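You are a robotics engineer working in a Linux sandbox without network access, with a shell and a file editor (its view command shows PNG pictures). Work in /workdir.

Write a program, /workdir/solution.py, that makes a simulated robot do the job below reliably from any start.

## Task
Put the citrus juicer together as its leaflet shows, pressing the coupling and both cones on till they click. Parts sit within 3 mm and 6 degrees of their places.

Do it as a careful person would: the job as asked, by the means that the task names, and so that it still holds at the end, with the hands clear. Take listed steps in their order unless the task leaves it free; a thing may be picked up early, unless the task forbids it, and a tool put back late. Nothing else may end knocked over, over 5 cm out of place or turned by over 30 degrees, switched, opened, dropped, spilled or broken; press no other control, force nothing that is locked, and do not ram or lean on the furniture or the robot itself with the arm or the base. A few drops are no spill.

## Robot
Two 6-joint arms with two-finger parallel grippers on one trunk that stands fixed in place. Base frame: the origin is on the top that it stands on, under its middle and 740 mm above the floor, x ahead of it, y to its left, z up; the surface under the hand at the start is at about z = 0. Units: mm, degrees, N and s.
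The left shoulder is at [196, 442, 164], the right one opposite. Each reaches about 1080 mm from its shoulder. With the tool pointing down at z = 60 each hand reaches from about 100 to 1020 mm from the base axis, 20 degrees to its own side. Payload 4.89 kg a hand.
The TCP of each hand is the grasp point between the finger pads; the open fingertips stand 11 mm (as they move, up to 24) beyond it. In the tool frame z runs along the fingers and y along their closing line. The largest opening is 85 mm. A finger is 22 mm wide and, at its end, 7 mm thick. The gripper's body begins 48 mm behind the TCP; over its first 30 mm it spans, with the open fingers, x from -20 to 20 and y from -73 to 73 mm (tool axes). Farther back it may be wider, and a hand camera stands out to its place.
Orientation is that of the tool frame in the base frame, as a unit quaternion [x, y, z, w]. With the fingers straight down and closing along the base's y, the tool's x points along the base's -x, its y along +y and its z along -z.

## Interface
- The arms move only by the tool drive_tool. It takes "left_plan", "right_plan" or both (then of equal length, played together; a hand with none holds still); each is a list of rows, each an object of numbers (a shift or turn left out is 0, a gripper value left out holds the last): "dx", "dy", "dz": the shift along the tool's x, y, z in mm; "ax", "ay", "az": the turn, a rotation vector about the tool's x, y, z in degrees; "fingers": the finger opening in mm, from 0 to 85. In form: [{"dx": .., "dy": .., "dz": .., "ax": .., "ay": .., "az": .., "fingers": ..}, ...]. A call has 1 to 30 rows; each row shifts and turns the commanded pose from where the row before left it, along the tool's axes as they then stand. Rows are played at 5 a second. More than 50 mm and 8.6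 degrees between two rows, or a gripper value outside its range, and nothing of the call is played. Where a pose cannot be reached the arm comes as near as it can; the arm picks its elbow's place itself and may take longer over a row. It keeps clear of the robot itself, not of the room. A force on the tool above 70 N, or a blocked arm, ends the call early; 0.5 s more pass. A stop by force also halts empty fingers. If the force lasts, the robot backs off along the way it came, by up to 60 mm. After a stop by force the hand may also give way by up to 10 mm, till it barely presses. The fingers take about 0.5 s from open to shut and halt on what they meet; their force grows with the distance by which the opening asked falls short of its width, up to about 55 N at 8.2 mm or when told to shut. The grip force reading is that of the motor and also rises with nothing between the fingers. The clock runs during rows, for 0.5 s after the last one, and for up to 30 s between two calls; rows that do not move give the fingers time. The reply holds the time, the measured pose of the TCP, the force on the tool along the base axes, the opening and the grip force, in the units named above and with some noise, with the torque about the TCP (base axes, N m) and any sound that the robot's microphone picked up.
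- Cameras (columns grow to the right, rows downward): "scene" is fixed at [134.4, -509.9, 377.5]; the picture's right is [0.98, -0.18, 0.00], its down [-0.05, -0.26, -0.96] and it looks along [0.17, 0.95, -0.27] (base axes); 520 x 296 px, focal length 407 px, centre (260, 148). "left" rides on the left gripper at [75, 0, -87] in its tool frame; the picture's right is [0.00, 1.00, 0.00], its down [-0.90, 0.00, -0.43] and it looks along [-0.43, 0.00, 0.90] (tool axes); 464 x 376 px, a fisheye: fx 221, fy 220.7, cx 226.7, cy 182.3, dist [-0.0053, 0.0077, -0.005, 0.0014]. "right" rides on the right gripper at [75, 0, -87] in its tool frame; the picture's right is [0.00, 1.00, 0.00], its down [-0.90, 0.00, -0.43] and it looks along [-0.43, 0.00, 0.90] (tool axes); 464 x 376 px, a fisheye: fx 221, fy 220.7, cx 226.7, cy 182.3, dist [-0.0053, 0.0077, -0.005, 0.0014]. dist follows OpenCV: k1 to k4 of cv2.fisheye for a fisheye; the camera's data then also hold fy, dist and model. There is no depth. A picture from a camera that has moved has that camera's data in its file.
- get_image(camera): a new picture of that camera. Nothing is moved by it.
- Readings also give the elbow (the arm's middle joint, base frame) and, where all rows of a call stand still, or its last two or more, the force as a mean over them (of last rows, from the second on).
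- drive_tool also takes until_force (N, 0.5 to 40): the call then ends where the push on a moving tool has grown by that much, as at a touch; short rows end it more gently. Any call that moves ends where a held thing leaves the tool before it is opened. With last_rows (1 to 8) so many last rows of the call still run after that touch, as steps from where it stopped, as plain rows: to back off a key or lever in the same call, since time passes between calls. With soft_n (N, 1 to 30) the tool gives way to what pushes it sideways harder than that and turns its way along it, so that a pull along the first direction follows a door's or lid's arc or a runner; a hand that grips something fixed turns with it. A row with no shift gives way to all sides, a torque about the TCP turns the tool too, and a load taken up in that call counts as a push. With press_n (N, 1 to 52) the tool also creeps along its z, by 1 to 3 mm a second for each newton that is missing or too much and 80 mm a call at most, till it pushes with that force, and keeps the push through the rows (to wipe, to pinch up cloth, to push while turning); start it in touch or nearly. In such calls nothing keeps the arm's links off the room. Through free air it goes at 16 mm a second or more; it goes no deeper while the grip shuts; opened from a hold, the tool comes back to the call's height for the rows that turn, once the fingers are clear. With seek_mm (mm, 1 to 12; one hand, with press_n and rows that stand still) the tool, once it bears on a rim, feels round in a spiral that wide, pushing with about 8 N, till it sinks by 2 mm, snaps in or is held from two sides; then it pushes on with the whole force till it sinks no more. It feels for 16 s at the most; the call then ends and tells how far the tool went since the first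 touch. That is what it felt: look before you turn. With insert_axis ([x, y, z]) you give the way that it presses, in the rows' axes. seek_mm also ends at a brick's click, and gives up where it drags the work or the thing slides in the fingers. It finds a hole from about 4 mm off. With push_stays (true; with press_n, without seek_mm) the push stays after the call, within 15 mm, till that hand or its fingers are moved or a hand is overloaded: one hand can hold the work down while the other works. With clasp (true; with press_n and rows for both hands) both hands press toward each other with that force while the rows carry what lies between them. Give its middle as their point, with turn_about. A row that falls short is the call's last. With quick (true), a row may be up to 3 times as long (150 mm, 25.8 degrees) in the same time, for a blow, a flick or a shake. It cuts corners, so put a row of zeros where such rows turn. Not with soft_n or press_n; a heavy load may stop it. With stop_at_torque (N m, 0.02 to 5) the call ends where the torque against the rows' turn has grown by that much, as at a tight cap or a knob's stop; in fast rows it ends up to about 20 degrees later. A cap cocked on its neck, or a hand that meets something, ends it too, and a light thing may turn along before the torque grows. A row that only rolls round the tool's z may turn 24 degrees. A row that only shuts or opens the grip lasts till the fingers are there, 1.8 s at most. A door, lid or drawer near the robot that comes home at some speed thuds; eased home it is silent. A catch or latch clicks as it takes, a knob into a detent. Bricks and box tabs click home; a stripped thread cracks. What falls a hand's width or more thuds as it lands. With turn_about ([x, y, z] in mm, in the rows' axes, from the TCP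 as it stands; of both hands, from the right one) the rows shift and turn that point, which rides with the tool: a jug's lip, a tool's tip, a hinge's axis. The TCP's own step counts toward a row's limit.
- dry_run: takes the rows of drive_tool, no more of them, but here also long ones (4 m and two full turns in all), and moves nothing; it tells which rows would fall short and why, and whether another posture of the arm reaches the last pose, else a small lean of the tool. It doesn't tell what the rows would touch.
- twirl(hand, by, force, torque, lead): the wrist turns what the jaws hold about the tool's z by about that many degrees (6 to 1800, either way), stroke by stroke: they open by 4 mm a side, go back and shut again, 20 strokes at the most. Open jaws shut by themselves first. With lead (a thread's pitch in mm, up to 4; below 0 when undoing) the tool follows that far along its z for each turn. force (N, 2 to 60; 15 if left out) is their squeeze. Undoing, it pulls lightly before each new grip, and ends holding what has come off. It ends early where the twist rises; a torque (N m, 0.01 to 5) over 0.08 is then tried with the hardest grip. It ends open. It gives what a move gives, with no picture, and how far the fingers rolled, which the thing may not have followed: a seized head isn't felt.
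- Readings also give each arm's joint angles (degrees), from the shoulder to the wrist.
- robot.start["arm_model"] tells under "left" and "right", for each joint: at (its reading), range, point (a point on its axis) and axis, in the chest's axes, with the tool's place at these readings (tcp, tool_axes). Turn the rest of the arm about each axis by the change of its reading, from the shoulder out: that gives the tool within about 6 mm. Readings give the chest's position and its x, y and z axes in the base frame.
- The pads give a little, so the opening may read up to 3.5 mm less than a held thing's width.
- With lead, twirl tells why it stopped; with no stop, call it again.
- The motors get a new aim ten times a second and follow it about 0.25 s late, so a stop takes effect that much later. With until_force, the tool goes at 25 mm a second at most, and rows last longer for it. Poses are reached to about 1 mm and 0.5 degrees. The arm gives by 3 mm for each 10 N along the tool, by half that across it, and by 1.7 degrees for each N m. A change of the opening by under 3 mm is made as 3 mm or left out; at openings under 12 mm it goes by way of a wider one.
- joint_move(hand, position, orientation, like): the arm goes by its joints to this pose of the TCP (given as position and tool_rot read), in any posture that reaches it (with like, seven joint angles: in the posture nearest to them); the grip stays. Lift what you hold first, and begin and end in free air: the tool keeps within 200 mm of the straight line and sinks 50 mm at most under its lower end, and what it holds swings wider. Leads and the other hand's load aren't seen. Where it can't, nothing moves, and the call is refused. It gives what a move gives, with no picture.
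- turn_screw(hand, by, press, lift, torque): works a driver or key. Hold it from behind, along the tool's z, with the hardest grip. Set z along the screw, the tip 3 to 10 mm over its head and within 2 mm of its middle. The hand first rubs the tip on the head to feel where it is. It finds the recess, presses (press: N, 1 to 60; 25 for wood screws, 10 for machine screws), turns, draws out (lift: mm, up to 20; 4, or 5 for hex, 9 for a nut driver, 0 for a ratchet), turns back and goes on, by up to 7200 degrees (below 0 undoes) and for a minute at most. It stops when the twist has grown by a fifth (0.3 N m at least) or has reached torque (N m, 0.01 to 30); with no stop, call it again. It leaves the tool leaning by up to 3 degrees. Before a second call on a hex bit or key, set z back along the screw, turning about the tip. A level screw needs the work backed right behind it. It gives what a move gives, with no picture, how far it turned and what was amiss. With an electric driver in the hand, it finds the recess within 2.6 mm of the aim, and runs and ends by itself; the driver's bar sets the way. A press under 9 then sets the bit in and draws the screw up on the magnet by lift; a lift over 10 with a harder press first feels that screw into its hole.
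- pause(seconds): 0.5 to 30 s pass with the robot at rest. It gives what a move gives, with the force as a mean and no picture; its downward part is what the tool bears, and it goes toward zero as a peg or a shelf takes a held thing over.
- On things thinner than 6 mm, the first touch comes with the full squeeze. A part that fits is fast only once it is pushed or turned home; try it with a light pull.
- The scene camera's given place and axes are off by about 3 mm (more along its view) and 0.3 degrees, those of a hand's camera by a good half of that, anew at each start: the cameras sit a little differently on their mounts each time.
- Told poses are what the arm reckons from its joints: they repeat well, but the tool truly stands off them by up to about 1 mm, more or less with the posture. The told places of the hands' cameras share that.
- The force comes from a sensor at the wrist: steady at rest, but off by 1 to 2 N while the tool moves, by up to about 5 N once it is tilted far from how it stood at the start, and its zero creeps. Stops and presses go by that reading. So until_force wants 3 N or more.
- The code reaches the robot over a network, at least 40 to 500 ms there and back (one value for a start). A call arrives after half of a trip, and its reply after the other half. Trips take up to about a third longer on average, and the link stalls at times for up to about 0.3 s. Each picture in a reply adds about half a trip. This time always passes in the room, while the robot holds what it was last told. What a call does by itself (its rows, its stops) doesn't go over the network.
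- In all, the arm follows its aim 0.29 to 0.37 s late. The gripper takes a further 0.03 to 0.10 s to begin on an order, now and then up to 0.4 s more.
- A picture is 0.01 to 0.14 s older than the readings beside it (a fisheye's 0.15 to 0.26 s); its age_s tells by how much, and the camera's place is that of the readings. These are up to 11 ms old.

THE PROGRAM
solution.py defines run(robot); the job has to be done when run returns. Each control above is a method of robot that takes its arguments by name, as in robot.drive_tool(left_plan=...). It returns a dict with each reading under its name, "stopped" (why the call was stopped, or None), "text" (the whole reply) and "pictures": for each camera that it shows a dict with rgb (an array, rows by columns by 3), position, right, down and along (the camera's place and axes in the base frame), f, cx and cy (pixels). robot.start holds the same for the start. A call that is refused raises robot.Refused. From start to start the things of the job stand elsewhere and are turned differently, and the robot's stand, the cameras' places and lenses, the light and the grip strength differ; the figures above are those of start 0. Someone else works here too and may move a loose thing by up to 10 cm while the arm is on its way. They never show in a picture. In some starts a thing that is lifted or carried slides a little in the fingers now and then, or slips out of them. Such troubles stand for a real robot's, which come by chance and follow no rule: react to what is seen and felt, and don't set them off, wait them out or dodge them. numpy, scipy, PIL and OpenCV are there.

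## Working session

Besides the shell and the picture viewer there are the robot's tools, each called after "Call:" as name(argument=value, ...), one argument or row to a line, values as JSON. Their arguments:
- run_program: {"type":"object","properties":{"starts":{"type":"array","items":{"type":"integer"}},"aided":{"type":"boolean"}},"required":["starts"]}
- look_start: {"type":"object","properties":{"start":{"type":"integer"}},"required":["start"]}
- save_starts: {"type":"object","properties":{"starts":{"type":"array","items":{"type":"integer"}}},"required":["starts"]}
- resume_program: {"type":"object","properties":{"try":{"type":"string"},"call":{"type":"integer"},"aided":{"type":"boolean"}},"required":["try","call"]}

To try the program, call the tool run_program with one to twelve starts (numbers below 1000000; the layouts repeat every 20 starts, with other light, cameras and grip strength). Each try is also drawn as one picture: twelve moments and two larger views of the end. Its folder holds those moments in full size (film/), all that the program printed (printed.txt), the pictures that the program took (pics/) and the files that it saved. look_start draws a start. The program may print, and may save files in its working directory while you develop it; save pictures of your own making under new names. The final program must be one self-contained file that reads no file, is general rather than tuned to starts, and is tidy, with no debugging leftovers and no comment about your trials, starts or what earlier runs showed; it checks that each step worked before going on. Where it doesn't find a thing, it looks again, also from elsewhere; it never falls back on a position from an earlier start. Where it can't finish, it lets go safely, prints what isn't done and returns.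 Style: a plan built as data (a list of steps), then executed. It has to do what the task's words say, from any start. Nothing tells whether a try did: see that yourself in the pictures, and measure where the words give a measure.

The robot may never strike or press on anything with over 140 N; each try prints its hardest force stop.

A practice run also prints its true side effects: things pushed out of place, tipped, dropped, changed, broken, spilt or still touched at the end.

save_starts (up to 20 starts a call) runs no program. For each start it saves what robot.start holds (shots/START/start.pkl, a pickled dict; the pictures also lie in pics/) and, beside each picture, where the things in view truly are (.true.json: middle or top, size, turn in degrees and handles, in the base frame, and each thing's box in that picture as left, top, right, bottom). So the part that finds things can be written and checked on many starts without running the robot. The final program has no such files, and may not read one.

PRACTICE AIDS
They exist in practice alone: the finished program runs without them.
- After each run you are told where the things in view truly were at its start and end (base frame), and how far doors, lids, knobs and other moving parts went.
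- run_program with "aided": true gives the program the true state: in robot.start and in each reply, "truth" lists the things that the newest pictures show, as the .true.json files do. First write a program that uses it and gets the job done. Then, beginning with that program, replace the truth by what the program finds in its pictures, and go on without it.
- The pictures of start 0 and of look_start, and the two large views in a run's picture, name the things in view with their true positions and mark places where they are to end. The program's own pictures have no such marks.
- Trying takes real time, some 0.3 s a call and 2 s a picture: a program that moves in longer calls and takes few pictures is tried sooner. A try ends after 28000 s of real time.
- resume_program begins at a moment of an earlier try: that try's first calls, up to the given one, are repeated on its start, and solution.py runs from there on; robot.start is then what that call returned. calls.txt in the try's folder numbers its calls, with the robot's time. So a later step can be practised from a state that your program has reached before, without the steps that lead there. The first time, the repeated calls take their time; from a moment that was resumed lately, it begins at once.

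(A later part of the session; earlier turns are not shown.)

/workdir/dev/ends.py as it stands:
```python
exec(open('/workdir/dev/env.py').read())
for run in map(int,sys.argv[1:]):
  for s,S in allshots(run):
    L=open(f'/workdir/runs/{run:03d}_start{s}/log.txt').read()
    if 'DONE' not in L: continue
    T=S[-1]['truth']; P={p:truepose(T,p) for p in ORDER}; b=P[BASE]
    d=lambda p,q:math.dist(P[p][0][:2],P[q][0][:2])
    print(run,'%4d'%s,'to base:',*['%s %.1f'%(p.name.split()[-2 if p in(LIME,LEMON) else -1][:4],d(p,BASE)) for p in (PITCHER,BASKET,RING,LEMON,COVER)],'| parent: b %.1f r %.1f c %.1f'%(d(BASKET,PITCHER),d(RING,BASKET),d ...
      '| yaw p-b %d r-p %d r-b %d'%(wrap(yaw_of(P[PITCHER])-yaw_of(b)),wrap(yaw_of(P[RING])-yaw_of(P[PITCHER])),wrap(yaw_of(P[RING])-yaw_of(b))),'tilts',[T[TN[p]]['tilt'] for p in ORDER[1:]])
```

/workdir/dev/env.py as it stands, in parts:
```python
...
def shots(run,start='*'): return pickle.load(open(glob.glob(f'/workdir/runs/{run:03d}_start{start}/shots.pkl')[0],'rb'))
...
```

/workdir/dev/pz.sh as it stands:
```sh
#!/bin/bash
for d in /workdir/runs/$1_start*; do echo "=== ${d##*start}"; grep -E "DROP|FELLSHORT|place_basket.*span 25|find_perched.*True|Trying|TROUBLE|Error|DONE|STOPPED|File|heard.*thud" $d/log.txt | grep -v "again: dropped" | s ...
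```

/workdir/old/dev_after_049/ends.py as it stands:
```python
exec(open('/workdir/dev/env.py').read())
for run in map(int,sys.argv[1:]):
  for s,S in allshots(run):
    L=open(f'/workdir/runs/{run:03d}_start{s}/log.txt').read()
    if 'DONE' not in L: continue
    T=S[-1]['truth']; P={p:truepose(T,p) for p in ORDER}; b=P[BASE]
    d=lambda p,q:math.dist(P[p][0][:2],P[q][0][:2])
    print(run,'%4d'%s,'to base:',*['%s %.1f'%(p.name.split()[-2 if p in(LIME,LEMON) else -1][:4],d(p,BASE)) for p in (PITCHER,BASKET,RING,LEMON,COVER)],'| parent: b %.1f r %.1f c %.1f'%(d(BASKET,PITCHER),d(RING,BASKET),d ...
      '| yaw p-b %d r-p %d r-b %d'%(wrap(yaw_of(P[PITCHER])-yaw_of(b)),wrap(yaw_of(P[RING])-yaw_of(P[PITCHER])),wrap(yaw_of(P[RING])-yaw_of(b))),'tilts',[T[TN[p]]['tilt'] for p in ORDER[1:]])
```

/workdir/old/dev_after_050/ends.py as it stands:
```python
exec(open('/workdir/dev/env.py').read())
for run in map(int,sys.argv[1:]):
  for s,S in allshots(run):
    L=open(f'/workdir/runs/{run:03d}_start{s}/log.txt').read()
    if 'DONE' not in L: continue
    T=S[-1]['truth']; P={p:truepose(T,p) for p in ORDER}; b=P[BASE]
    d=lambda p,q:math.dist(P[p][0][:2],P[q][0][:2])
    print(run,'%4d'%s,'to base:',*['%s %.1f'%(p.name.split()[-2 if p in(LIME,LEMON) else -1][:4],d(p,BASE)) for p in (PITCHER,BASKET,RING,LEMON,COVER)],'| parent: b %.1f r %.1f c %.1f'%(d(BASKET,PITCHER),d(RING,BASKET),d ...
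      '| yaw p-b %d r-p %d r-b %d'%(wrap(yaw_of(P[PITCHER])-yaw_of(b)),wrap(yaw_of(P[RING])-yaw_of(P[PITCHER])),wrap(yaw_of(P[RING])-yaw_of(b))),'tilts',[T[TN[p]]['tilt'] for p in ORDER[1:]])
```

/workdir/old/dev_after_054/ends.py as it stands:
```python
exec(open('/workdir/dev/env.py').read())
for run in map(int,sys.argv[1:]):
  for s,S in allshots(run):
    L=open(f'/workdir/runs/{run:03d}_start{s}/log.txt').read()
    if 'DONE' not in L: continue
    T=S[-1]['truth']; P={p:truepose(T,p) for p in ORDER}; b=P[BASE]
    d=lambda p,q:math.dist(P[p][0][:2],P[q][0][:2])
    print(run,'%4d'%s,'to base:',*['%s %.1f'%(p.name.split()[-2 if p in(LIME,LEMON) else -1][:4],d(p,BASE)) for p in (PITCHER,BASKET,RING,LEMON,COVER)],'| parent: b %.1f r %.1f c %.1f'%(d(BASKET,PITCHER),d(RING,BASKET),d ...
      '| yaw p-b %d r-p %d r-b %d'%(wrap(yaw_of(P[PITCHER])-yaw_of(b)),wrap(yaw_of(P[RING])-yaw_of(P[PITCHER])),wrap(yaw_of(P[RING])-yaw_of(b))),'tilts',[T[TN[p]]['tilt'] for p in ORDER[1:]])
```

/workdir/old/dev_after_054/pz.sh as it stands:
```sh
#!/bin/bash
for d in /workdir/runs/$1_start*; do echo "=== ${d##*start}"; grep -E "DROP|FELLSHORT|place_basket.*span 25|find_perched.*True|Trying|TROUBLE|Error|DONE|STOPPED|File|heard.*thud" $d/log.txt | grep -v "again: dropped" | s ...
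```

Call:
run_program(
  starts=[463,467,476,460,461,462,464,465,466,468,469,471],
  aided=true,
)

```text
start 463: the program ran to its end; ended at 804 s after 554 calls; force stops 0; side effects: none; picture: runs/057_start463/film.png
truly, at the start (base frame, mm): juicer motor base middle [215.0, 355.0, 37.0], turned 177.0 degrees; drive spindle middle [198.0, 486.0, 31.0], turned -117.0 degrees; juice pitcher middle [429.0, 668.0, 30.0], turned -79.0 degrees; pulp basket middle [211.0, 176.0, 13.0], turned -133.0 degrees; pulp control ring middle [381.0, 51.0, 12.0], turned -102.0 degrees; dust cover middle [176.0, 638.0, 32.0], turned 98.0 degrees; drive coupling middle [343.0, 304.0, 11.0], turned 33.0 degrees; lime cone middle [476.0, 489.0, 17.0], turned 37.0 degrees; lemon cone middle [361.0, 457.0, 23.0], turned 101.0 degrees; brass thumb nut middle [326.0, -125.0, 8.0], turned -90.0 degrees; brass thumb nut middle [271.0, -125.0, 8.0], turned -90.0 degrees; stand post middle [276.0, -197.0, 51.0], turned -90.0 degrees; glass vase middle [361.0, -255.0, 50.0], turned -90.0 degrees; glass vase middle [441.0, -255.0, 50.0], turned -90.0 degrees; stand post middle [276.0, -253.0, 51.0], turned -90.0 degrees; post holder middle [276.0, -225.0, 10.0], turned -90.0 degrees
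truly, at the end (base frame, mm): juicer motor base middle [272.0, 406.0, 37.0], turned 177.0 degrees; juice pitcher middle [263.0, 409.0, 92.0], turned 161.0 degrees; pulp basket middle [273.0, 406.0, 119.0], turned -114.0 degrees; pulp control ring middle [272.0, 406.0, 121.0], turned 160.0 degrees; dust cover middle [272.0, 406.0, 157.0], turned 56.0 degrees; lemon cone middle [272.0, 406.0, 142.0], turned 85.0 degrees; spindle holder middle [198.0, 486.0, 9.0], turned -117.0 degrees; citrus juicer leaflet middle [650.0, 377.0, 133.0], turned -90.0 degrees

start 467: the program ran to its end; ended at 812 s after 594 calls; force stops 0; side effects: none; picture: runs/057_start467/film.png
truly, at the start (base frame, mm): juicer motor base middle [141.0, 146.0, 37.0], turned -168.0 degrees; drive spindle middle [347.0, 231.0, 31.0], turned -84.0 degrees; juice pitcher middle [364.0, 86.0, 30.0], turned -169.0 degrees; pulp basket middle [531.0, -238.0, 13.0], turned -76.0 degrees; pulp control ring middle [146.0, -30.0, 12.0], turned -35.0 degrees; dust cover middle [485.0, 412.0, 32.0], turned 14.0 degrees; drive coupling middle [428.0, -42.0, 11.0], turned 83.0 degrees; lime cone middle [342.0, -93.0, 17.0], turned -154.0 degrees; lemon cone middle [319.0, 357.0, 23.0], turned -117.0 degrees; citrus juicer leaflet middle [633.0, 74.0, 133.0], turned -89.0 degrees; spindle holder middle [347.0, 231.0, 9.0], turned -84.0 degrees
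truly, at the end (base frame, mm): juicer motor base middle [141.0, 146.0, 37.0], turned -168.0 degrees; drive spindle middle [141.0, 146.0, 103.0], turned -81.0 degrees; juice pitcher middle [133.0, 144.0, 92.0], turned -167.0 degrees; pulp basket middle [141.0, 146.0, 119.0], turned -74.0 degrees; pulp control ring middle [141.0, 146.0, 121.0], turned -166.0 degrees; dust cover middle [141.0, 147.0, 157.0], turned 14.0 degrees; drive coupling middle [141.0, 146.0, 77.0], turned -81.0 degrees; lime cone middle [141.0, 146.0, 133.0], turned -139.0 degrees; lemon cone middle [141.0, 146.0, 142.0], turned -117.0 degrees; spindle holder middle [347.0, 231.0, 9.0], turned -84.0 degrees

start 476: the program ran to its end; ended at 842 s after 667 calls; force stops 0; side effects: none; picture: runs/057_start476/film.png
truly, at the start (base frame, mm): juicer motor base middle [402.0, 395.0, 37.0], turned 64.0 degrees; drive spindle middle [259.0, 546.0, 31.0], turned -83.0 degrees; juice pitcher middle [435.0, 566.0, 30.0], turned -10.0 degrees; pulp basket middle [441.0, 194.0, 13.0], turned -89.0 degrees; pulp control ring middle [272.0, 116.0, 12.0], turned -82.0 degrees; dust cover middle [334.0, 759.0, 32.0], turned -105.0 degrees; drive coupling middle [259.0, 327.0, 11.0], turned -89.0 degrees; lime cone middle [152.0, 289.0, 17.0], turned -48.0 degrees; lemon cone middle [208.0, 414.0, 23.0], turned -17.0 degrees; spindle holder middle [259.0, 546.0, 9.0], turned -83.0 degrees; brass thumb nut middle [326.0, -125.0, 8.0], turned -90.0 degrees; brass thumb nut middle [271.0, -125.0, 8.0], turned -90.0 degrees; glass vase middle [441.0, -255.0, 50.0], turned -90.0 degrees; stand post middle [276.0, -197.0, 51.0], turned -90.0 degrees; glass vase middle [361.0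, -255.0, 50.0], turned -90.0 degrees; stand post middle [276.0, -253.0, 51.0], turned -90.0 degrees
truly, at the end (base frame, mm): juicer motor base middle [403.0, 395.0, 37.0], turned 64.0 degrees; juice pitcher middle [407.0, 405.0, 92.0], turned 63.0 degrees; pulp basket middle [403.0, 396.0, 119.0], turned -79.0 degrees; pulp control ring middle [403.0, 397.0, 121.0], turned 64.0 degrees; dust cover middle [403.0, 396.0, 157.0], turned -105.0 degrees; drive coupling middle [403.0, 395.0, 77.0], turned -178.0 degrees; lemon cone middle [402.0, 396.0, 142.0], turned -15.0 degrees; citrus juicer leaflet middle [642.0, 390.0, 133.0], turned -90.0 degrees; spindle holder middle [259.0, 546.0, 9.0], turned -83.0 degrees

start 460: the program ran to its end; ended at 824 s after 485 calls; force stops 0; side effects: none; picture: runs/057_start460/film.png
truly, at the start (base frame, mm): juicer motor base middle [350.0, 291.0, 37.0], turned 0.0 degrees; drive spindle middle [209.0, 456.0, 31.0], turned -65.0 degrees; juice pitcher middle [445.0, 516.0, 30.0], turned 0.0 degrees; pulp basket middle [421.0, 120.0, 13.0], turned -41.0 degrees; pulp control ring middle [188.0, 322.0, 12.0], turned 35.0 degrees; dust cover middle [334.0, 731.0, 32.0], turned -39.0 degrees; drive coupling middle [384.0, 396.0, 11.0], turned -76.0 degrees; lime cone middle [289.0, 69.0, 17.0], turned -173.0 degrees; lemon cone middle [286.0, 534.0, 23.0], turned -175.0 degrees; spindle holder middle [209.0, 456.0, 9.0], turned -65.0 degrees; brass thumb nut middle [326.0, -175.0, 8.0], turned -90.0 degrees; brass thumb nut middle [271.0, -175.0, 8.0], turned -90.0 degrees
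truly, at the end (base frame, mm): juicer motor base middle [350.0, 291.0, 37.0], turned 0.0 degrees; juice pitcher middle [360.0, 290.0, 92.0], turned 0.0 degrees; pulp basket middle [351.0, 291.0, 119.0], turned -41.0 degrees; pulp control ring middle [351.0, 291.0, 121.0], turned 0.0 degrees; dust cover middle [351.0, 291.0, 157.0], turned -39.0 degrees; lemon cone middle [350.0, 291.0, 142.0], turned -176.0 degrees; citrus juicer leaflet middle [643.0, 362.0, 133.0], turned -90.0 degrees; spindle holder middle [209.0, 456.0, 9.0], turned -65.0 degrees

start 461: the program ran to its end; ended at 776 s after 487 calls; force stops 0; side effects: none; picture: runs/057_start461/film.png
truly, at the start (base frame, mm): juicer motor base middle [408.0, 129.0, 37.0], turned 104.0 degrees; drive spindle middle [244.0, 199.0, 31.0], turned -72.0 degrees; juice pitcher middle [443.0, 290.0, 30.0], turned 1.0 degrees; pulp basket middle [413.0, -54.0, 13.0], turned 8.0 degrees; pulp control ring middle [209.0, -155.0, 12.0], turned 42.0 degrees; dust cover middle [402.0, 461.0, 32.0], turned 153.0 degrees; drive coupling middle [166.0, 206.0, 11.0], turned -88.0 degrees; lime cone middle [289.0, 21.0, 17.0], turned -62.0 degrees; lemon cone middle [253.0, 400.0, 23.0], turned -73.0 degrees; citrus juicer leaflet middle [640.0, 100.0, 133.0], turned -90.0 degrees; spindle holder middle [244.0, 199.0, 9.0], turned -72.0 degrees
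truly, at the end (base frame, mm): juicer motor base middle [408.0, 129.0, 37.0], turned 104.0 degrees; juice pitcher middle [406.0, 139.0, 92.0], turned 103.0 degrees; pulp basket middle [409.0, 131.0, 119.0], turned 8.0 degrees; pulp control ring middle [408.0, 131.0, 121.0], turned 103.0 degrees; dust cover middle [408.0, 131.0, 157.0], turned 153.0 degrees; lemon cone middle [408.0, 130.0, 142.0], turned -72.0 degrees; citrus juicer leaflet middle [640.0, 100.0, 133.0], turned -90.0 degrees; spindle holder middle [244.0, 199.0, 9.0], turned -72.0 degrees

start 462: the program ran to its end; ended at 900 s after 542 calls; force stops 0; side effects: none; picture: runs/057_start462/film.png
truly, at the start (base frame, mm): juicer motor base middle [395.0, 46.0, 37.0], turned -57.0 degrees; drive spindle middle [241.0, 240.0, 31.0], turned -100.0 degrees; juice pitcher middle [434.0, 260.0, 30.0], turned 26.0 degrees; pulp basket middle [455.0, -156.0, 13.0], turned -85.0 degrees; pulp control ring middle [282.0, -314.0, 12.0], turned -114.0 degrees; dust cover middle [248.0, 412.0, 32.0], turned 83.0 degrees; drive coupling middle [137.0, -71.0, 11.0], turned -155.0 degrees; lime cone middle [141.0, 34.0, 17.0], turned -126.0 degrees; lemon cone middle [264.0, 124.0, 23.0], turned 92.0 degrees; citrus juicer leaflet middle [640.0, 100.0, 133.0], turned -90.0 degrees; brass thumb nut middle [326.0, -425.0, 8.0], turned -90.0 degrees; glass vase middle [441.0, -555.0, 50.0], turned -90.0 degrees; brass thumb nut middle [271.0, -425.0, 8.0], turned -90.0 degrees; glass vase middle [361.0, -555.0, 50.0], turned -90.0 degrees; stand post middle [276.0, -497.0, 51.0], turned -90.0 degrees; spindle holder middle [241.0, 240.0, 9.0], turned -100.0 degrees
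truly, at the end (base frame, mm): juicer motor base middle [395.0, 46.0, 37.0], turned -57.0 degrees; juice pitcher middle [401.0, 38.0, 92.0], turned -56.0 degrees; pulp basket middle [395.0, 46.0, 119.0], turned -15.0 degrees; pulp control ring middle [395.0, 46.0, 121.0], turned -55.0 degrees; dust cover middle [394.0, 45.0, 157.0], turned 82.0 degrees; lemon cone middle [395.0, 46.0, 142.0], turned 47.0 degrees; citrus juicer leaflet middle [640.0, 100.0, 133.0], turned -90.0 degrees; spindle holder middle [241.0, 240.0, 9.0], turned -100.0 degrees

start 464: the program ran to its end; ended at 580 s after 453 calls; force stops 0; side effects: none; picture: runs/057_start464/film.png
truly, at the start (base frame, mm): juicer motor base middle [407.0, 271.0, 37.0], turned 87.0 degrees; drive spindle middle [283.0, 419.0, 31.0], turned -90.0 degrees; juice pitcher middle [447.0, 515.0, 30.0], turned -9.0 degrees; pulp basket middle [411.0, 81.0, 13.0], turned -91.0 degrees; pulp control ring middle [224.0, 14.0, 12.0], turned 108.0 degrees; dust cover middle [180.0, 610.0, 32.0], turned -85.0 degrees; drive coupling middle [220.0, 482.0, 11.0], turned -13.0 degrees; lime cone middle [256.0, 182.0, 17.0], turned -19.0 degrees; lemon cone middle [215.0, 318.0, 23.0], turned -174.0 degrees; spindle holder middle [283.0, 419.0, 9.0], turned -90.0 degrees; citrus juicer leaflet middle [640.0, 300.0, 133.0], turned -90.0 degrees; brass thumb nut middle [326.0, -225.0, 8.0], turned -90.0 degrees; brass thumb nut middle [271.0, -225.0, 8.0], turned -90.0 degrees
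truly, at the end (base frame, mm): juicer motor base middle [406.0, 272.0, 37.0], turned 87.0 degrees; juice pitcher middle [407.0, 281.0, 92.0], turned 87.0 degrees; pulp basket middle [406.0, 272.0, 119.0], turned -91.0 degrees; pulp control ring middle [407.0, 272.0, 121.0], turned 88.0 degrees; dust cover middle [406.0, 272.0, 157.0], turned -85.0 degrees; lemon cone middle [406.0, 272.0, 142.0], turned -129.0 degrees; citrus juicer leaflet middle [640.0, 300.0, 133.0], turned -90.0 degrees; spindle holder middle [283.0, 419.0, 9.0], turned -90.0 degrees

start 465: the program ran to its end; ended at 746 s after 495 calls; force stops 0; side effects: none; picture: runs/057_start465/film.png
truly, at the start (base frame, mm): juicer motor base middle [371.0, 539.0, 37.0], turned -5.0 degrees; drive spindle middle [211.0, 554.0, 31.0], turned -103.0 degrees; juice pitcher middle [423.0, 716.0, 30.0], turned -22.0 degrees; pulp basket middle [386.0, 322.0, 13.0], turned -91.0 degrees; pulp control ring middle [232.0, 344.0, 12.0], turned 138.0 degrees; dust cover middle [393.0, 898.0, 32.0], turned 7.0 degrees; drive coupling middle [273.0, 459.0, 11.0], turned 49.0 degrees; lime cone middle [492.0, 559.0, 17.0], turned -107.0 degrees; lemon cone middle [143.0, 673.0, 23.0], turned 28.0 degrees; glass vase middle [441.0, -105.0, 50.0], turned -90.0 degrees; glass vase middle [361.0, -105.0, 50.0], turned -90.0 degrees; brass thumb nut middle [326.0, 25.0, 8.0], turned -90.0 degrees; stand post middle [276.0, -47.0, 51.0], turned -90.0 degrees; glass vase middle [494.0, -180.0, 50.0], turned -90.0 degrees; brass thumb nut middle [271.0, 25.0, 8.0], turned -90.0 degrees; stand post middle [276.0, -103.0, 51.0], turned -90.0 degrees
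truly, at the end (base frame, mm): juicer motor base middle [371.0, 539.0, 37.0], turned -5.0 degrees; juice pitcher middle [380.0, 539.0, 92.0], turned -4.0 degrees; pulp basket middle [371.0, 539.0, 119.0], turned -92.0 degrees; pulp control ring middle [371.0, 539.0, 121.0], turned -4.0 degrees; dust cover middle [372.0, 538.0, 157.0], turned 8.0 degrees; lemon cone middle [371.0, 540.0, 142.0], turned 72.0 degrees; spindle holder middle [211.0, 554.0, 9.0], turned -103.0 degrees; citrus juicer leaflet middle [640.0, 550.0, 133.0], turned -90.0 degrees

start 466: the program ran to its end; ended at 1002 s after 754 calls; force stops 0; side effects: none; picture: runs/057_start466/film.png
truly, at the start (base frame, mm): juicer motor base middle [404.0, 183.0, 37.0], turned -157.0 degrees; drive spindle middle [260.0, 308.0, 31.0], turned -85.0 degrees; juice pitcher middle [399.0, 338.0, 30.0], turned -1.0 degrees; pulp basket middle [450.0, -4.0, 13.0], turned -74.0 degrees; pulp control ring middle [275.0, -95.0, 12.0], turned 2.0 degrees; dust cover middle [214.0, 540.0, 32.0], turned 79.0 degrees; drive coupling middle [206.0, 47.0, 11.0], turned 146.0 degrees; lime cone middle [316.0, -212.0, 17.0], turned 70.0 degrees; lemon cone middle [211.0, 210.0, 23.0], turned 38.0 degrees; citrus juicer leaflet middle [640.0, 200.0, 133.0], turned -90.0 degrees; spindle holder middle [260.0, 308.0, 9.0], turned -85.0 degrees
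truly, at the end (base frame, mm): juicer motor base middle [404.0, 183.0, 37.0], turned -157.0 degrees; juice pitcher middle [395.0, 179.0, 92.0], turned -159.0 degrees; pulp basket middle [404.0, 183.0, 119.0], turned -74.0 degrees; pulp control ring middle [403.0, 183.0, 121.0], turned -159.0 degrees; dust cover middle [404.0, 183.0, 157.0], turned 80.0 degrees; lemon cone middle [404.0, 183.0, 142.0], turned 33.0 degrees; spindle holder middle [260.0, 308.0, 9.0], turned -85.0 degrees; citrus juicer leaflet middle [640.0, 200.0, 133.0], turned -90.0 degrees

start 468: the program ran to its end; ended at 770 s after 582 calls; force stops 0; side effects: none; picture: runs/057_start468/film.png
truly, at the start (base frame, mm): juicer motor base middle [376.0, 10.0, 37.0], turned 174.0 degrees; drive spindle middle [271.0, 198.0, 31.0], turned -98.0 degrees; juice pitcher middle [433.0, 313.0, 30.0], turned 1.0 degrees; pulp basket middle [284.0, -234.0, 13.0], turned 160.0 degrees; pulp control ring middle [128.0, -50.0, 12.0], turned -36.0 degrees; dust cover middle [252.0, 405.0, 32.0], turned -76.0 degrees; drive coupling middle [169.0, 217.0, 11.0], turned 124.0 degrees; lime cone middle [493.0, -136.0, 17.0], turned -130.0 degrees; lemon cone middle [221.0, 93.0, 23.0], turned -167.0 degrees; citrus juicer leaflet middle [640.0, 100.0, 133.0], turned -90.0 degrees; spindle holder middle [271.0, 197.0, 9.0], turned -98.0 degrees
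truly, at the end (base frame, mm): juicer motor base middle [376.0, 10.0, 37.0], turned 174.0 degrees; juice pitcher middle [367.0, 11.0, 92.0], turned 175.0 degrees; pulp basket middle [376.0, 10.0, 119.0], turned 160.0 degrees; pulp control ring middle [376.0, 9.0, 121.0], turned 174.0 degrees; dust cover middle [376.0, 10.0, 157.0], turned -76.0 degrees; lime cone middle [377.0, 11.0, 133.0], turned -129.0 degrees; lemon cone middle [377.0, 11.0, 142.0], turned -166.0 degrees; citrus juicer leaflet middle [640.0, 100.0, 133.0], turned -90.0 degrees; spindle holder middle [271.0, 198.0, 9.0], turned -98.0 degrees

start 469: the program ran to its end; ended at 501 s after 282 calls; force stops 0; side effects: none; picture: runs/057_start469/film.png
truly, at the start (base frame, mm): juicer motor base middle [355.0, 537.0, 37.0], turned 37.0 degrees; drive spindle middle [304.0, 688.0, 31.0], turned -105.0 degrees; juice pitcher middle [124.0, 799.0, 30.0], turned 176.0 degrees; pulp basket middle [418.0, 356.0, 13.0], turned -91.0 degrees; pulp control ring middle [410.0, 214.0, 12.0], turned 8.0 degrees; dust cover middle [416.0, 923.0, 32.0], turned -156.0 degrees; drive coupling middle [216.0, 364.0, 11.0], turned -118.0 degrees; lime cone middle [227.0, 443.0, 17.0], turned -28.0 degrees; lemon cone middle [207.0, 618.0, 23.0], turned -160.0 degrees; glass vase middle [441.0, -55.0, 50.0], turned -90.0 degrees; glass vase middle [361.0, -55.0, 50.0], turned -90.0 degrees; glass vase middle [494.0, -130.0, 50.0], turned -90.0 degrees; brass thumb nut middle [326.0, 75.0, 8.0], turned -90.0 degrees; stand post middle [276.0, 3.0, 51.0], turned -90.0 degrees; stand post middle [276.0, -53.0, 51.0], turned -90.0 degrees; brass thumb nut middle [271.0, 75.0, 8.0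], turned -90.0 degrees
truly, at the end (base frame, mm): juicer motor base middle [355.0, 537.0, 37.0], turned 37.0 degrees; drive spindle middle [304.0, 688.0, 31.0], turned -105.0 degrees; juice pitcher middle [124.0, 799.0, 30.0], turned 176.0 degrees; pulp basket middle [418.0, 356.0, 13.0], turned -91.0 degrees; pulp control ring middle [410.0, 214.0, 12.0], turned 8.0 degrees; dust cover middle [416.0, 923.0, 32.0], turned -156.0 degrees; drive coupling middle [149.0, 362.0, 11.0], turned -71.0 degrees; lime cone middle [261.0, 150.0, 17.0], turned 62.0 degrees; lemon cone middle [207.0, 618.0, 23.0], turned -160.0 degrees; spindle holder middle [304.0, 688.0, 9.0], turned -105.0 degrees; brass thumb nut middle [271.0, 75.0, 8.0], turned -90.0 degrees; brass thumb nut middle [326.0, 75.0, 8.0], turned -90.0 degrees

start 471: the program ran to its end; ended at 1044 s after 635 calls; force stops 0; side effects: none; picture: runs/057_start471/film.png
truly, at the start (base frame, mm): juicer motor base middle [206.0, 319.0, 37.0], turned 163.0 degrees; drive spindle middle [177.0, 478.0, 31.0], turned -72.0 degrees; juice pitcher middle [378.0, 569.0, 30.0], turned -2.0 degrees; pulp basket middle [388.0, 187.0, 13.0], turned 103.0 degrees; pulp control ring middle [99.0, 160.0, 12.0], turned 177.0 degrees; dust cover middle [172.0, 703.0, 32.0], turned -117.0 degrees; drive coupling middle [264.0, 198.0, 11.0], turned 158.0 degrees; lime cone middle [437.0, 402.0, 17.0], turned -149.0 degrees; lemon cone middle [345.0, 443.0, 23.0], turned -62.0 degrees; spindle holder middle [177.0, 478.0, 9.0], turned -72.0 degrees; brass thumb nut middle [276.0, -125.0, 8.0], turned -90.0 degrees; stand post middle [226.0, -197.0, 51.0], turned -90.0 degrees; brass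 thumb nut middle [221.0, -125.0, 8.0], turned -90.0 degrees; glass vase middle [391.0, -255.0, 50.0], turned -90.0 degrees; glass vase middle [311.0, -255.0, 50.0], turned -90.0 degrees; stand post middle [226.0, -253.0, 51.0], turned -90.0 degrees
truly, at the end (base frame, mm): juicer motor base middle [206.0, 319.0, 37.0], turned 163.0 degrees; drive spindle middle [206.0, 319.0, 103.0], turned -42.0 degrees; juice pitcher middle [196.0, 322.0, 92.0], turned 163.0 degrees; pulp basket middle [205.0, 319.0, 119.0], turned 64.0 degrees; pulp control ring middle [205.0, 319.0, 121.0], turned 162.0 degrees; dust cover middle [204.0, 319.0, 157.0], turned -118.0 degrees; lime cone middle [206.0, 319.0, 133.0], turned -150.0 degrees; lemon cone middle [205.0, 319.0, 142.0], turned -17.0 degrees; spindle holder middle [177.0, 478.0, 9.0], turned -72.0 degrees; brass thumb nut middle [221.0, -125.0, 8.0], turned -90.0 degrees; brass thumb nut middle [276.0, -125.0, 8.0], turned -90.0 degrees
```

```bash
cd /workdir && dev/pz.sh 057 8; echo; python3 dev/ends.py 57
```

```text
=== 460
DONE
=== 461
! the fingers didn't get hold of the ring.
DONE
=== 462
 281 STOPPED stopped in row 4 (right hand): the held thing left the tool; the commanded pose is now the measured one
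! the right arm didn't get through.
 395 heard thud
 395 STOPPED stopped in row 6 (right hand): the held thing left the tool; the commanded pose is now the measured one
! the right arm didn't get through.
 453 place_basket True span 25 n 3 tilt 0 at [ 463. -118. 13.] TRUE [464.0, -118.0, 13.0] 0
 714 STOPPED stopped in row 3 (right hand): the held thing left the tool; the commanded pose is now the measured one
DONE
=== 463
 322 STOPPED stopped in row 9 (left hand): the held thing left the tool; the commanded pose is now the measured one
! the left arm didn't get through.
DONE
=== 464
DONE
=== 465
 655 STOPPED stopped in row 3 (left hand): the held thing left the tool; the commanded pose is now the measured one
DONE
=== 466
 192 STOPPED stopped in row 1 (left hand): the held thing left the tool; the commanded pose is now the measured one
! the left arm didn't get through.
 424 heard thud
 424 STOPPED stopped in row 30 (left hand): the held thing left the tool; the commanded pose is now the measured one
! the left arm didn't get through.
 508 heard thud
 508 STOPPED stopped in row 1 (left hand): the held thing left the tool; the commanded pose is now the measured one
! the left arm didn't get through.
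DONE
=== 467
 588 STOPPED stopped in row 4 (right hand): the held thing left the tool; the commanded pose is now the measured one
DONE
=== 468
 270 heard thud
 270 STOPPED stopped in row 3 (left hand): the held thing left the tool; the commanded pose is now the measured one
! the left arm didn't get through.
 298 STOPPED stopped in row 4 (right hand): the held thing left the tool; the commanded pose is now the measured one
! the right arm didn't get through.
DONE
=== 469
! the coupling has moved.
! the coupling isn't to be seen.
 363 FELLSHORT [" the arm would meet the robot's body; short by 4.0 mm and 0.0 degrees)"]
 364 FELLSHORT [" the arm would meet the robot's body; short by 4.0 mm and 0.0 degrees)"]
 365 FELLSHORT [" the arm would meet the robot's body; short by 4.0 mm and 0.0 degrees)"]
 366 FELLSHORT [" the arm would meet the robot's body; short by 4.0 mm and 0.0 degrees)"]
 367 FELLSHORT [" the arm would meet the robot's body; short by 4.0 mm and 0.0 degrees)"]
 368 FELLSHORT [" the arm would meet the robot's body; short by 4.0 mm and 0.0 degrees)"]
TROUBLE all tries have failed
=== 471
! no hand reaches the pitcher.
 624 STOPPED stopped in row 4 (right hand): the held thing left the tool; the commanded pose is now the measured one
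! the right arm didn't get through.
 678 place_basket True span 25 n 3 tilt 0 at [389. 187. 13.] TRUE [390.0, 188.0, 13.0] 0
DONE
=== 476
! the fingers didn't get hold of the ring.
 364 STOPPED stopped in row 3 (left hand): the held thing left the tool; the commanded pose is now the measured one
! the left arm didn't get through.
 413 heard thud
 414 STOPPED stopped in row 1 (left hand): the held thing left the tool; the commanded pose is now the measured one
! the left arm didn't get through.
 641 STOPPED stopped in row 4 (right hand): the held thing left the tool; the commanded pose is now the measured one
! the right arm didn't get through.
DONE

57  460 to base: pitc 1.2 bask 1.0 ring 1.0 lemo 0.0 cove 1.0 | parent: b 1.1 r 0.0 c 0.0 | yaw p-b 0 r-p 0 r-b 0 tilts [0, 0, 0, 0, 0, 0, 0, 0]
57  461 to base: pitc 0.8 bask 2.2 ring 2.0 lemo 1.0 cove 2.0 | parent: b 1.5 r 1.0 c 1.0 | yaw p-b -1 r-p 0 r-b -1 tilts [0, 1, 0, 0, 0, 1, 1, 0]
57  462 to base: pitc 0.8 bask 0.0 ring 0.0 lemo 0.0 cove 1.4 | parent: b 0.8 r 0.0 c 1.4 | yaw p-b 1 r-p 1 r-b 2 tilts [0, 0, 0, 0, 0, 0, 0, 0]
57  463 to base: pitc 0.1 bask 1.0 ring 0.0 lemo 0.0 cove 0.0 | parent: b 1.1 r 1.0 c 1.0 | yaw p-b -16 r-p -1 r-b -17 tilts [0, 0, 0, 0, 0, 0, 0, 0]
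57  464 to base: pitc 0.6 bask 0.0 ring 1.0 lemo 0.0 cove 0.0 | parent: b 0.6 r 1.0 c 0.0 | yaw p-b 0 r-p 1 r-b 1 tilts [0, 0, 0, 0, 0, 0, 0, 0]
57  465 to base: pitc 0.8 bask 0.0 ring 0.0 lemo 1.0 cove 1.4 | parent: b 0.8 r 0.0 c 1.4 | yaw p-b 1 r-p 0 r-b 1 tilts [0, 1, 0, 0, 0, 0, 0, 0]
57  466 to base: pitc 0.7 bask 0.0 ring 1.0 lemo 0.0 cove 0.0 | parent: b 0.7 r 1.0 c 0.0 | yaw p-b -2 r-p 0 r-b -2 tilts [0, 0, 0, 0, 0, 0, 0, 0]
57  467 to base: pitc 1.2 bask 0.0 ring 0.0 lemo 0.0 cove 1.0 | parent: b 1.2 r 0.0 c 1.0 | yaw p-b 1 r-p 1 r-b 2 tilts [0, 0, 0, 0, 0, 0, 0, 0]
57  468 to base: pitc 0.4 bask 0.0 ring 1.0 lemo 1.4 cove 0.0 | parent: b 0.4 r 1.0 c 0.0 | yaw p-b 1 r-p -1 r-b 0 tilts [0, 1, 0, 0, 0, 0, 0, 0]
57  471 to base: pitc 1.0 bask 1.0 ring 1.0 lemo 1.0 cove 2.0 | parent: b 0.3 r 0.0 c 1.0 | yaw p-b 0 r-p -1 r-b -1 tilts [0, 0, 0, 0, 0, 0, 0, 0]
57  476 to base: pitc 1.6 bask 1.0 ring 2.0 lemo 1.4 cove 1.0 | parent: b 0.7 r 1.0 c 0.0 | yaw p-b -1 r-p 1 r-b 0 tilts [0, 1, 0, 0, 0, 1, 1, 0]
```

```bash
cd /workdir && grep -v ' look ' runs/057_start469/log.txt | cut -c1-160 | uniq | sed -n 14,110p
```

```text
  58     track motor base True 0.26 at [353.5 536.8  37. ] yaw 38 ERR [-1.5 -0.2  0. ] yaw 1 tilt 0
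  58    orient motor base None at [353.5 536.8  37. ] yaw 38 ERR [-1.5 -0.2  0. ] yaw 1 tilt 0
  63    track motor base True 0.28 at [353.5 536.8  37. ] yaw 38 ERR [-1.5 -0.2  0. ] yaw 1 tilt 0
  66    track motor base True 0.33 at [353.5 536.8  37. ] yaw 38 ERR [-1.5 -0.2  0. ] yaw 1 tilt 0
  66   orient_anew motor base at [353.5 536.8  37. ] yaw 38 ERR [-1.5 -0.2 -0. ] yaw 1 tilt 0
  66  fit drive coupling
  66   pick drive coupling
  83     read_coupling  [0.69, 0.29, 0.39] True at [214.4 365.   11. ] yaw -117 lying ERR [-1.6  1.   0. ] yaw 1 tilt 91
  83    orient drive coupling None at [214.4 365.   11. ] yaw -117 lying ERR [-1.6  1.   0. ] yaw 1 tilt 91
  83    choose right stage [245. 270.  11.] lean 0 w 30
  86    grip r 44.0 -> 44.1 [ 479.9 -283.9  572.5] [ 0.   0.5 -0.3]
  94    NOROUTE right [ 0. -0. 55. 55. 90.  0.] [ 69.  47.  58. 105.  90. -83.] [[52.0, 26.0], [567.0, 109.0]] other [ 14.9 -11.9  67.   55.   90.1   0.1]
 106    track drive coupling True 0.69 at [214.6 365.   11. ] yaw -118 lying ERR [-1.4  1.   0. ] yaw 0 tilt 91
 110    track drive coupling False 0.17 at [214.6 365.   11. ] yaw -118 lying ERR [ 30.6 -58.    0. ] yaw -97 tilt 90
Trying again: the drive coupling has moved.
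 110   pick drive coupling
 110    orient drive coupling None at [214.6 365.   11. ] yaw -118 lying ERR [ 30.6 -58.    0. ] yaw -97 tilt 90
 110    choose right stage [245. 270.  11.] lean 0 w 30
 115    track drive coupling False 0.2 at [214.6 365.   11. ] yaw -118 lying ERR [ 30.6 -58.    0. ] yaw -97 tilt 90
 115    find drive coupling True at [182.1 424.4  11. ] yaw 67 lying ERR [-1.9  1.4  0. ] yaw 88 tilt 90
 133     read_coupling  [0.66, 0.34, 0.38] False at [182.1 424.4  11. ] yaw 67 lying ERR [-1.9  1.4  0. ] yaw 88 tilt 90
 152     read_coupling  [0.68, 0.59, 0.39] True at [182.1 424.4  11. ] yaw -113 lying ERR [-1.9  1.4  0. ] yaw -92 tilt 90
 152    orient drive coupling None at [182.1 424.4  11. ] yaw -113 lying ERR [-1.9  1.4  0. ] yaw -92 tilt 90
 152    nudge drive coupling
 156     grip r 0 -> 0.0 [230.8 325.6  96.4] [-0.4  1.2  1.4]
 174     retrieve drive coupling
 174      search drive coupling
 179       find drive coupling False at [182.1 324.4  11. ] yaw -113 lying ERR [ 33.1 -37.6   0. ] yaw -42 tilt 90
 182       find drive coupling True at [151.2 364.   15. ] yaw 0 ERR [2.2 2.  4. ] yaw 71 tilt 90
 197      track drive coupling False 0.37 at [151.2 364.   15. ] yaw 0 ERR [2.2 2.  4. ] yaw 71 tilt 90
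 197      find drive coupling True at [332.6 163.1  11. ] yaw 109 lying ERR [ 183.6 -198.9    0. ] yaw -180 tilt 90
 197     read_coupling  [0.3, 0.57, 0.56] False at [332.6 163.1  11. ] yaw 109 lying ERR [ 183.6 -198.9    0. ] yaw -180 tilt 90
 212      track drive coupling False 0.08 at [332.6 163.1  11. ] yaw 109 lying ERR [ 183.6 -198.9    0. ] yaw -180 tilt 90
 212      find drive coupling False at [332.6 163.1  11. ] yaw 109 lying ERR [ 183.6 -198.9    0. ] yaw -180 tilt 90
 216      track drive coupling False 0.07 at [332.6 163.1  11. ] yaw 109 lying ERR [ 183.6 -198.9    0. ] yaw -180 tilt 90
 216      find drive coupling False at [332.6 163.1  11. ] yaw 109 lying ERR [ 183.6 -198.9    0. ] yaw -180 tilt 90
 220      track drive coupling False 0.09 at [332.6 163.1  11. ] yaw 109 lying ERR [ 183.6 -198.9    0. ] yaw -180 tilt 90
 220      find drive coupling False at [332.6 163.1  11. ] yaw 109 lying ERR [ 183.6 -198.9    0. ] yaw -180 tilt 90
 220      search drive coupling
 224       find drive coupling False at [332.6 163.1  11. ] yaw 109 lying ERR [ 183.6 -198.9    0. ] yaw -180 tilt 90
 228       find drive coupling False at [332.6 163.1  11. ] yaw 109 lying ERR [ 183.6 -198.9    0. ] yaw -180 tilt 90
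 240       find drive coupling False at [332.6 163.1  11. ] yaw 109 lying ERR [ 183.6 -198.9    0. ] yaw -180 tilt 90
 244       find drive coupling False at [332.6 163.1  11. ] yaw 109 lying ERR [ 183.6 -198.9    0. ] yaw -180 tilt 90
 248       find drive coupling False at [332.6 163.1  11. ] yaw 109 lying ERR [ 183.6 -198.9    0. ] yaw -180 tilt 90
 254       find drive coupling False at [332.6 163.1  11. ] yaw 109 lying ERR [ 183.6 -198.9    0. ] yaw -180 tilt 90
 258       find drive coupling False at [332.6 163.1  11. ] yaw 109 lying ERR [ 183.6 -198.9    0. ] yaw -180 tilt 90
 263       find drive coupling False at [332.6 163.1  11. ] yaw 109 lying ERR [ 183.6 -198.9    0. ] yaw -180 tilt 90
 267       find drive coupling False at [332.6 163.1  11. ] yaw 109 lying ERR [ 183.6 -198.9    0. ] yaw -180 tilt 90
 272       find drive coupling False at [332.6 163.1  11. ] yaw 109 lying ERR [ 183.6 -198.9    0. ] yaw -180 tilt 90
 277       find drive coupling False at [332.6 163.1  11. ] yaw 109 lying ERR [ 183.6 -198.9    0. ] yaw -180 tilt 90
Trying again: the drive coupling isn't to be seen.
 277   pick drive coupling
 306      track drive coupling False 0.06 at [332.6 163.1  11. ] yaw 109 lying ERR [ 183.6 -198.9    0. ] yaw -180 tilt 90
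 306      find drive coupling False at [332.6 163.1  11. ] yaw 109 lying ERR [ 183.6 -198.9    0. ] yaw -180 tilt 90
 310      track drive coupling False 0.08 at [332.6 163.1  11. ] yaw 109 lying ERR [ 183.6 -198.9    0. ] yaw -180 tilt 90
 310      find drive coupling False at [332.6 163.1  11. ] yaw 109 lying ERR [ 183.6 -198.9    0. ] yaw -180 tilt 90
 314      track drive coupling False 0.08 at [332.6 163.1  11. ] yaw 109 lying ERR [ 183.6 -198.9    0. ] yaw -180 tilt 90
 314      find drive coupling False at [332.6 163.1  11. ] yaw 109 lying ERR [ 183.6 -198.9    0. ] yaw -180 tilt 90
 314      search drive coupling
 318       find drive coupling False at [332.6 163.1  11. ] yaw 109 lying ERR [ 183.6 -198.9    0. ] yaw -180 tilt 90
 322       find drive coupling False at [332.6 163.1  11. ] yaw 109 lying ERR [ 183.6 -198.9    0. ] yaw -180 tilt 90
 326       find drive coupling True at [148.1 363.9  11. ] yaw 20 lying ERR [-0.9  1.9  0. ] yaw 91 tilt 90
 326     read_coupling  [0.13, 0.16, 0.17] False at [148.1 363.9  11. ] yaw 20 lying ERR [-0.9  1.9  0. ] yaw 91 tilt 90
 331       NOROUTE right [ 0. -0. 55. 55. 90.  0.] [ 82.  32.  87. 110. 106. 119.] [[52.0, 1.0], [564.0, 85.0]] other [-60.  -11.9  66.8  54.8  90.    0.1]
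 331       make_room  NO ROOM
 347     read_coupling  [0.7, 0.58, 0.37] True at [148.1 363.9  11. ] yaw -160 lying ERR [-0.9  1.9  0. ] yaw -89 tilt 90
 347    orient drive coupling None at [148.1 363.9  11. ] yaw -160 lying ERR [-0.9  1.9  0. ] yaw -89 tilt 90
 347    nudge drive coupling
 351     grip l 0 -> 0.0 [ 17.7  62.9 563.9] [ 0.  -0.2  0.9]
 363     FELLSHORT [" the arm would meet the robot's body; short by 4.0 mm and 0.0 degrees)"]
 364     FELLSHORT [" the arm would meet the robot's body; short by 4.0 mm and 0.0 degrees)"]
 365     FELLSHORT [" the arm would meet the robot's body; short by 4.0 mm and 0.0 degrees)"]
 366     FELLSHORT [" the arm would meet the robot's body; short by 4.0 mm and 0.0 degrees)"]
 367     FELLSHORT [" the arm would meet the robot's body; short by 4.0 mm and 0.0 degrees)"]
 368     FELLSHORT [" the arm would meet the robot's body; short by 4.0 mm and 0.0 degrees)"]
 369     FELLSHORT [" the arm would meet the robot's body; short by 4.0 mm and 0.0 degrees)"]
 370     FELLSHORT [" the arm would meet the robot's body; short by 4.0 mm and 0.0 degrees)"]
Trying again: the left arm didn't get through.
 372   pick lime cone
 372    orient lime cone None at [224.8 443.4  17. ] yaw 0 ERR [-2.2  0.4  0. ] yaw 28 tilt 0
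 372    choose right stage [260. 150.   0.] lean 10 w 36
 377    grip r 50.0 -> 50.0 [ 479.5 -285.   573.9] [-0.1  1.1  0.8]
 382    NOROUTE right [ 0.  0. 55. 55. 90.  0.] [ 67.  56.  42. 102.  81. -67.] [[52.0, 25.0], [568.0, 112.0]] other [-0.1 -0.1 55.  55.1 90.2  0. ]
 395    track lime cone True 0.81 at [225.  443.3  17. ] yaw 0 ERR [-2.   0.3  0. ] yaw 28 tilt 0
 400    track lime cone True 0.78 at [225.2 443.5  17. ] yaw 0 ERR [-1.8  0.5  0. ] yaw 28 tilt 0
 406    grip r 0 -> 36.0 [226.6 441.9  28.4] [-0.4  0.4  4.9]
 409   set_down lime cone
 425    grip r 44 -> 44.4 [261.2 151.6  28.1] [0.1 0.1 0.3]
 437   track drive coupling True 0.71 at [148.3 362.4  11. ] yaw -161 lying ERR [-0.7  0.4  0. ] yaw -90 tilt 90
 437   pick drive coupling
 437    orient drive coupling None at [148.3 362.4  11. ] yaw -161 lying ERR [-0.7  0.4  0. ] yaw -90 tilt 90
 437    nudge drive coupling
 452     FELLSHORT [" the arm would meet the robot's body; short by 4.0 mm and 0.0 degrees)"]
 453     FELLSHORT [" the arm would meet the robot's body; short by 4.0 mm and 0.0 degrees)"]
 454     FELLSHORT [" the arm would meet the robot's body; short by 4.0 mm and 0.0 degrees)"]
 455     FELLSHORT [" the arm would meet the robot's body; short by 4.0 mm and 0.0 degrees)"]
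 456     FELLSHORT [" the arm would meet the robot's body; short by 4.0 mm and 0.0 degrees)"]
```

```bash
cd /workdir && grep -v ' look ' runs/057_start469/log.txt | cut -c1-130 | grep -v FELLSHORT | uniq | sed -n 98,125p; python3 - <<'E'
exec(open('dev/env.py').read())
S=shots(57,469)
s=S[-1]['state']; print({k:v for k,v in s.items() if 'chest' in k or 'elbow' in k})
print(S[-1]['where'].keys())
E
sed -n 1,215p dev/kin.py | grep -n "root" 
```

```text
Trying again: the left arm didn't get through.
 460   pick drive coupling
 460    orient drive coupling None at [148.3 362.4  11. ] yaw -161 lying ERR [-0.7  0.4  0. ] yaw -90 tilt 90
 460    nudge drive coupling
Trying again: the left arm didn't get through.
 477   pick drive coupling
 477    orient drive coupling None at [148.3 362.4  11. ] yaw -161 lying ERR [-0.7  0.4  0. ] yaw -90 tilt 90
 477    nudge drive coupling
Trying again: no hand reaches the drive coupling.
 477   pick drive coupling
 477    orient drive coupling None at [148.3 362.4  11. ] yaw -161 lying ERR [-0.7  0.4  0. ] yaw -90 tilt 90
 477    nudge drive coupling
Trying again: no hand reaches the drive coupling.
 477   pick drive coupling
 477    orient drive coupling None at [148.3 362.4  11. ] yaw -161 lying ERR [-0.7  0.4  0. ] yaw -90 tilt 90
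 477    nudge drive coupling
Trying again: no hand reaches the drive coupling.
 477   pick drive coupling
 477    orient drive coupling None at [148.3 362.4  11. ] yaw -161 lying ERR [-0.7  0.4  0. ] yaw -90 tilt 90
 477    nudge drive coupling
Trying again: no hand reaches the drive coupling.
 477   pick drive coupling
 477    orient drive coupling None at [148.3 362.4  11. ] yaw -161 lying ERR [-0.7  0.4  0. ] yaw -90 tilt 90
 477    nudge drive coupling
Trying again: no hand reaches the drive coupling.
 477   pick drive coupling
 477    orient drive coupling None at [148.3 362.4  11. ] yaw -161 lying ERR [-0.7  0.4  0. ] yaw -90 tilt 90
 477    nudge drive coupling
{'left_elbow': [57.0, 413.2, 588.9], 'right_elbow': [181.0, -173.0, 487.9], 'chest position': [0.1, 0.1, 164.0], 'chest axes': [[1.0, 0.0, 0.0], [0.0, 1.0, 0.0], [0.0, 0.0, 1.0]]}
dict_keys(['pulp basket', 'motor base', 'pulp control ring', 'lemon cone', 'lime cone', 'dust cover', 'spindle holder', 'drive spindle', 'drive coupling', 'juice pitcher'])
131:        self.root = np.array(start["chest position"]) + model["point"][0]
141:        elbow = self.root + self.UPPER * (np.sin(q[:, 1]) * ahead + np.cos(q[:, 1]) * UP)
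159:        centre = np.reshape(position, (-1, 3)) - self.TOOL * z - self.root
180:        root = self.root + 0 * inward
182:        return [(root - 140 * UP, root + 20 * UP, 62, 4),
183:                (root + 60 * inward, root + 158 * inward - 0.05 * (elbow - root), 60, 3),
184:                (root + 138 * inward + 0.15 * (elbow - root), root + 138 * inward + 0.9 * (elbow - root), 52, 7),
```

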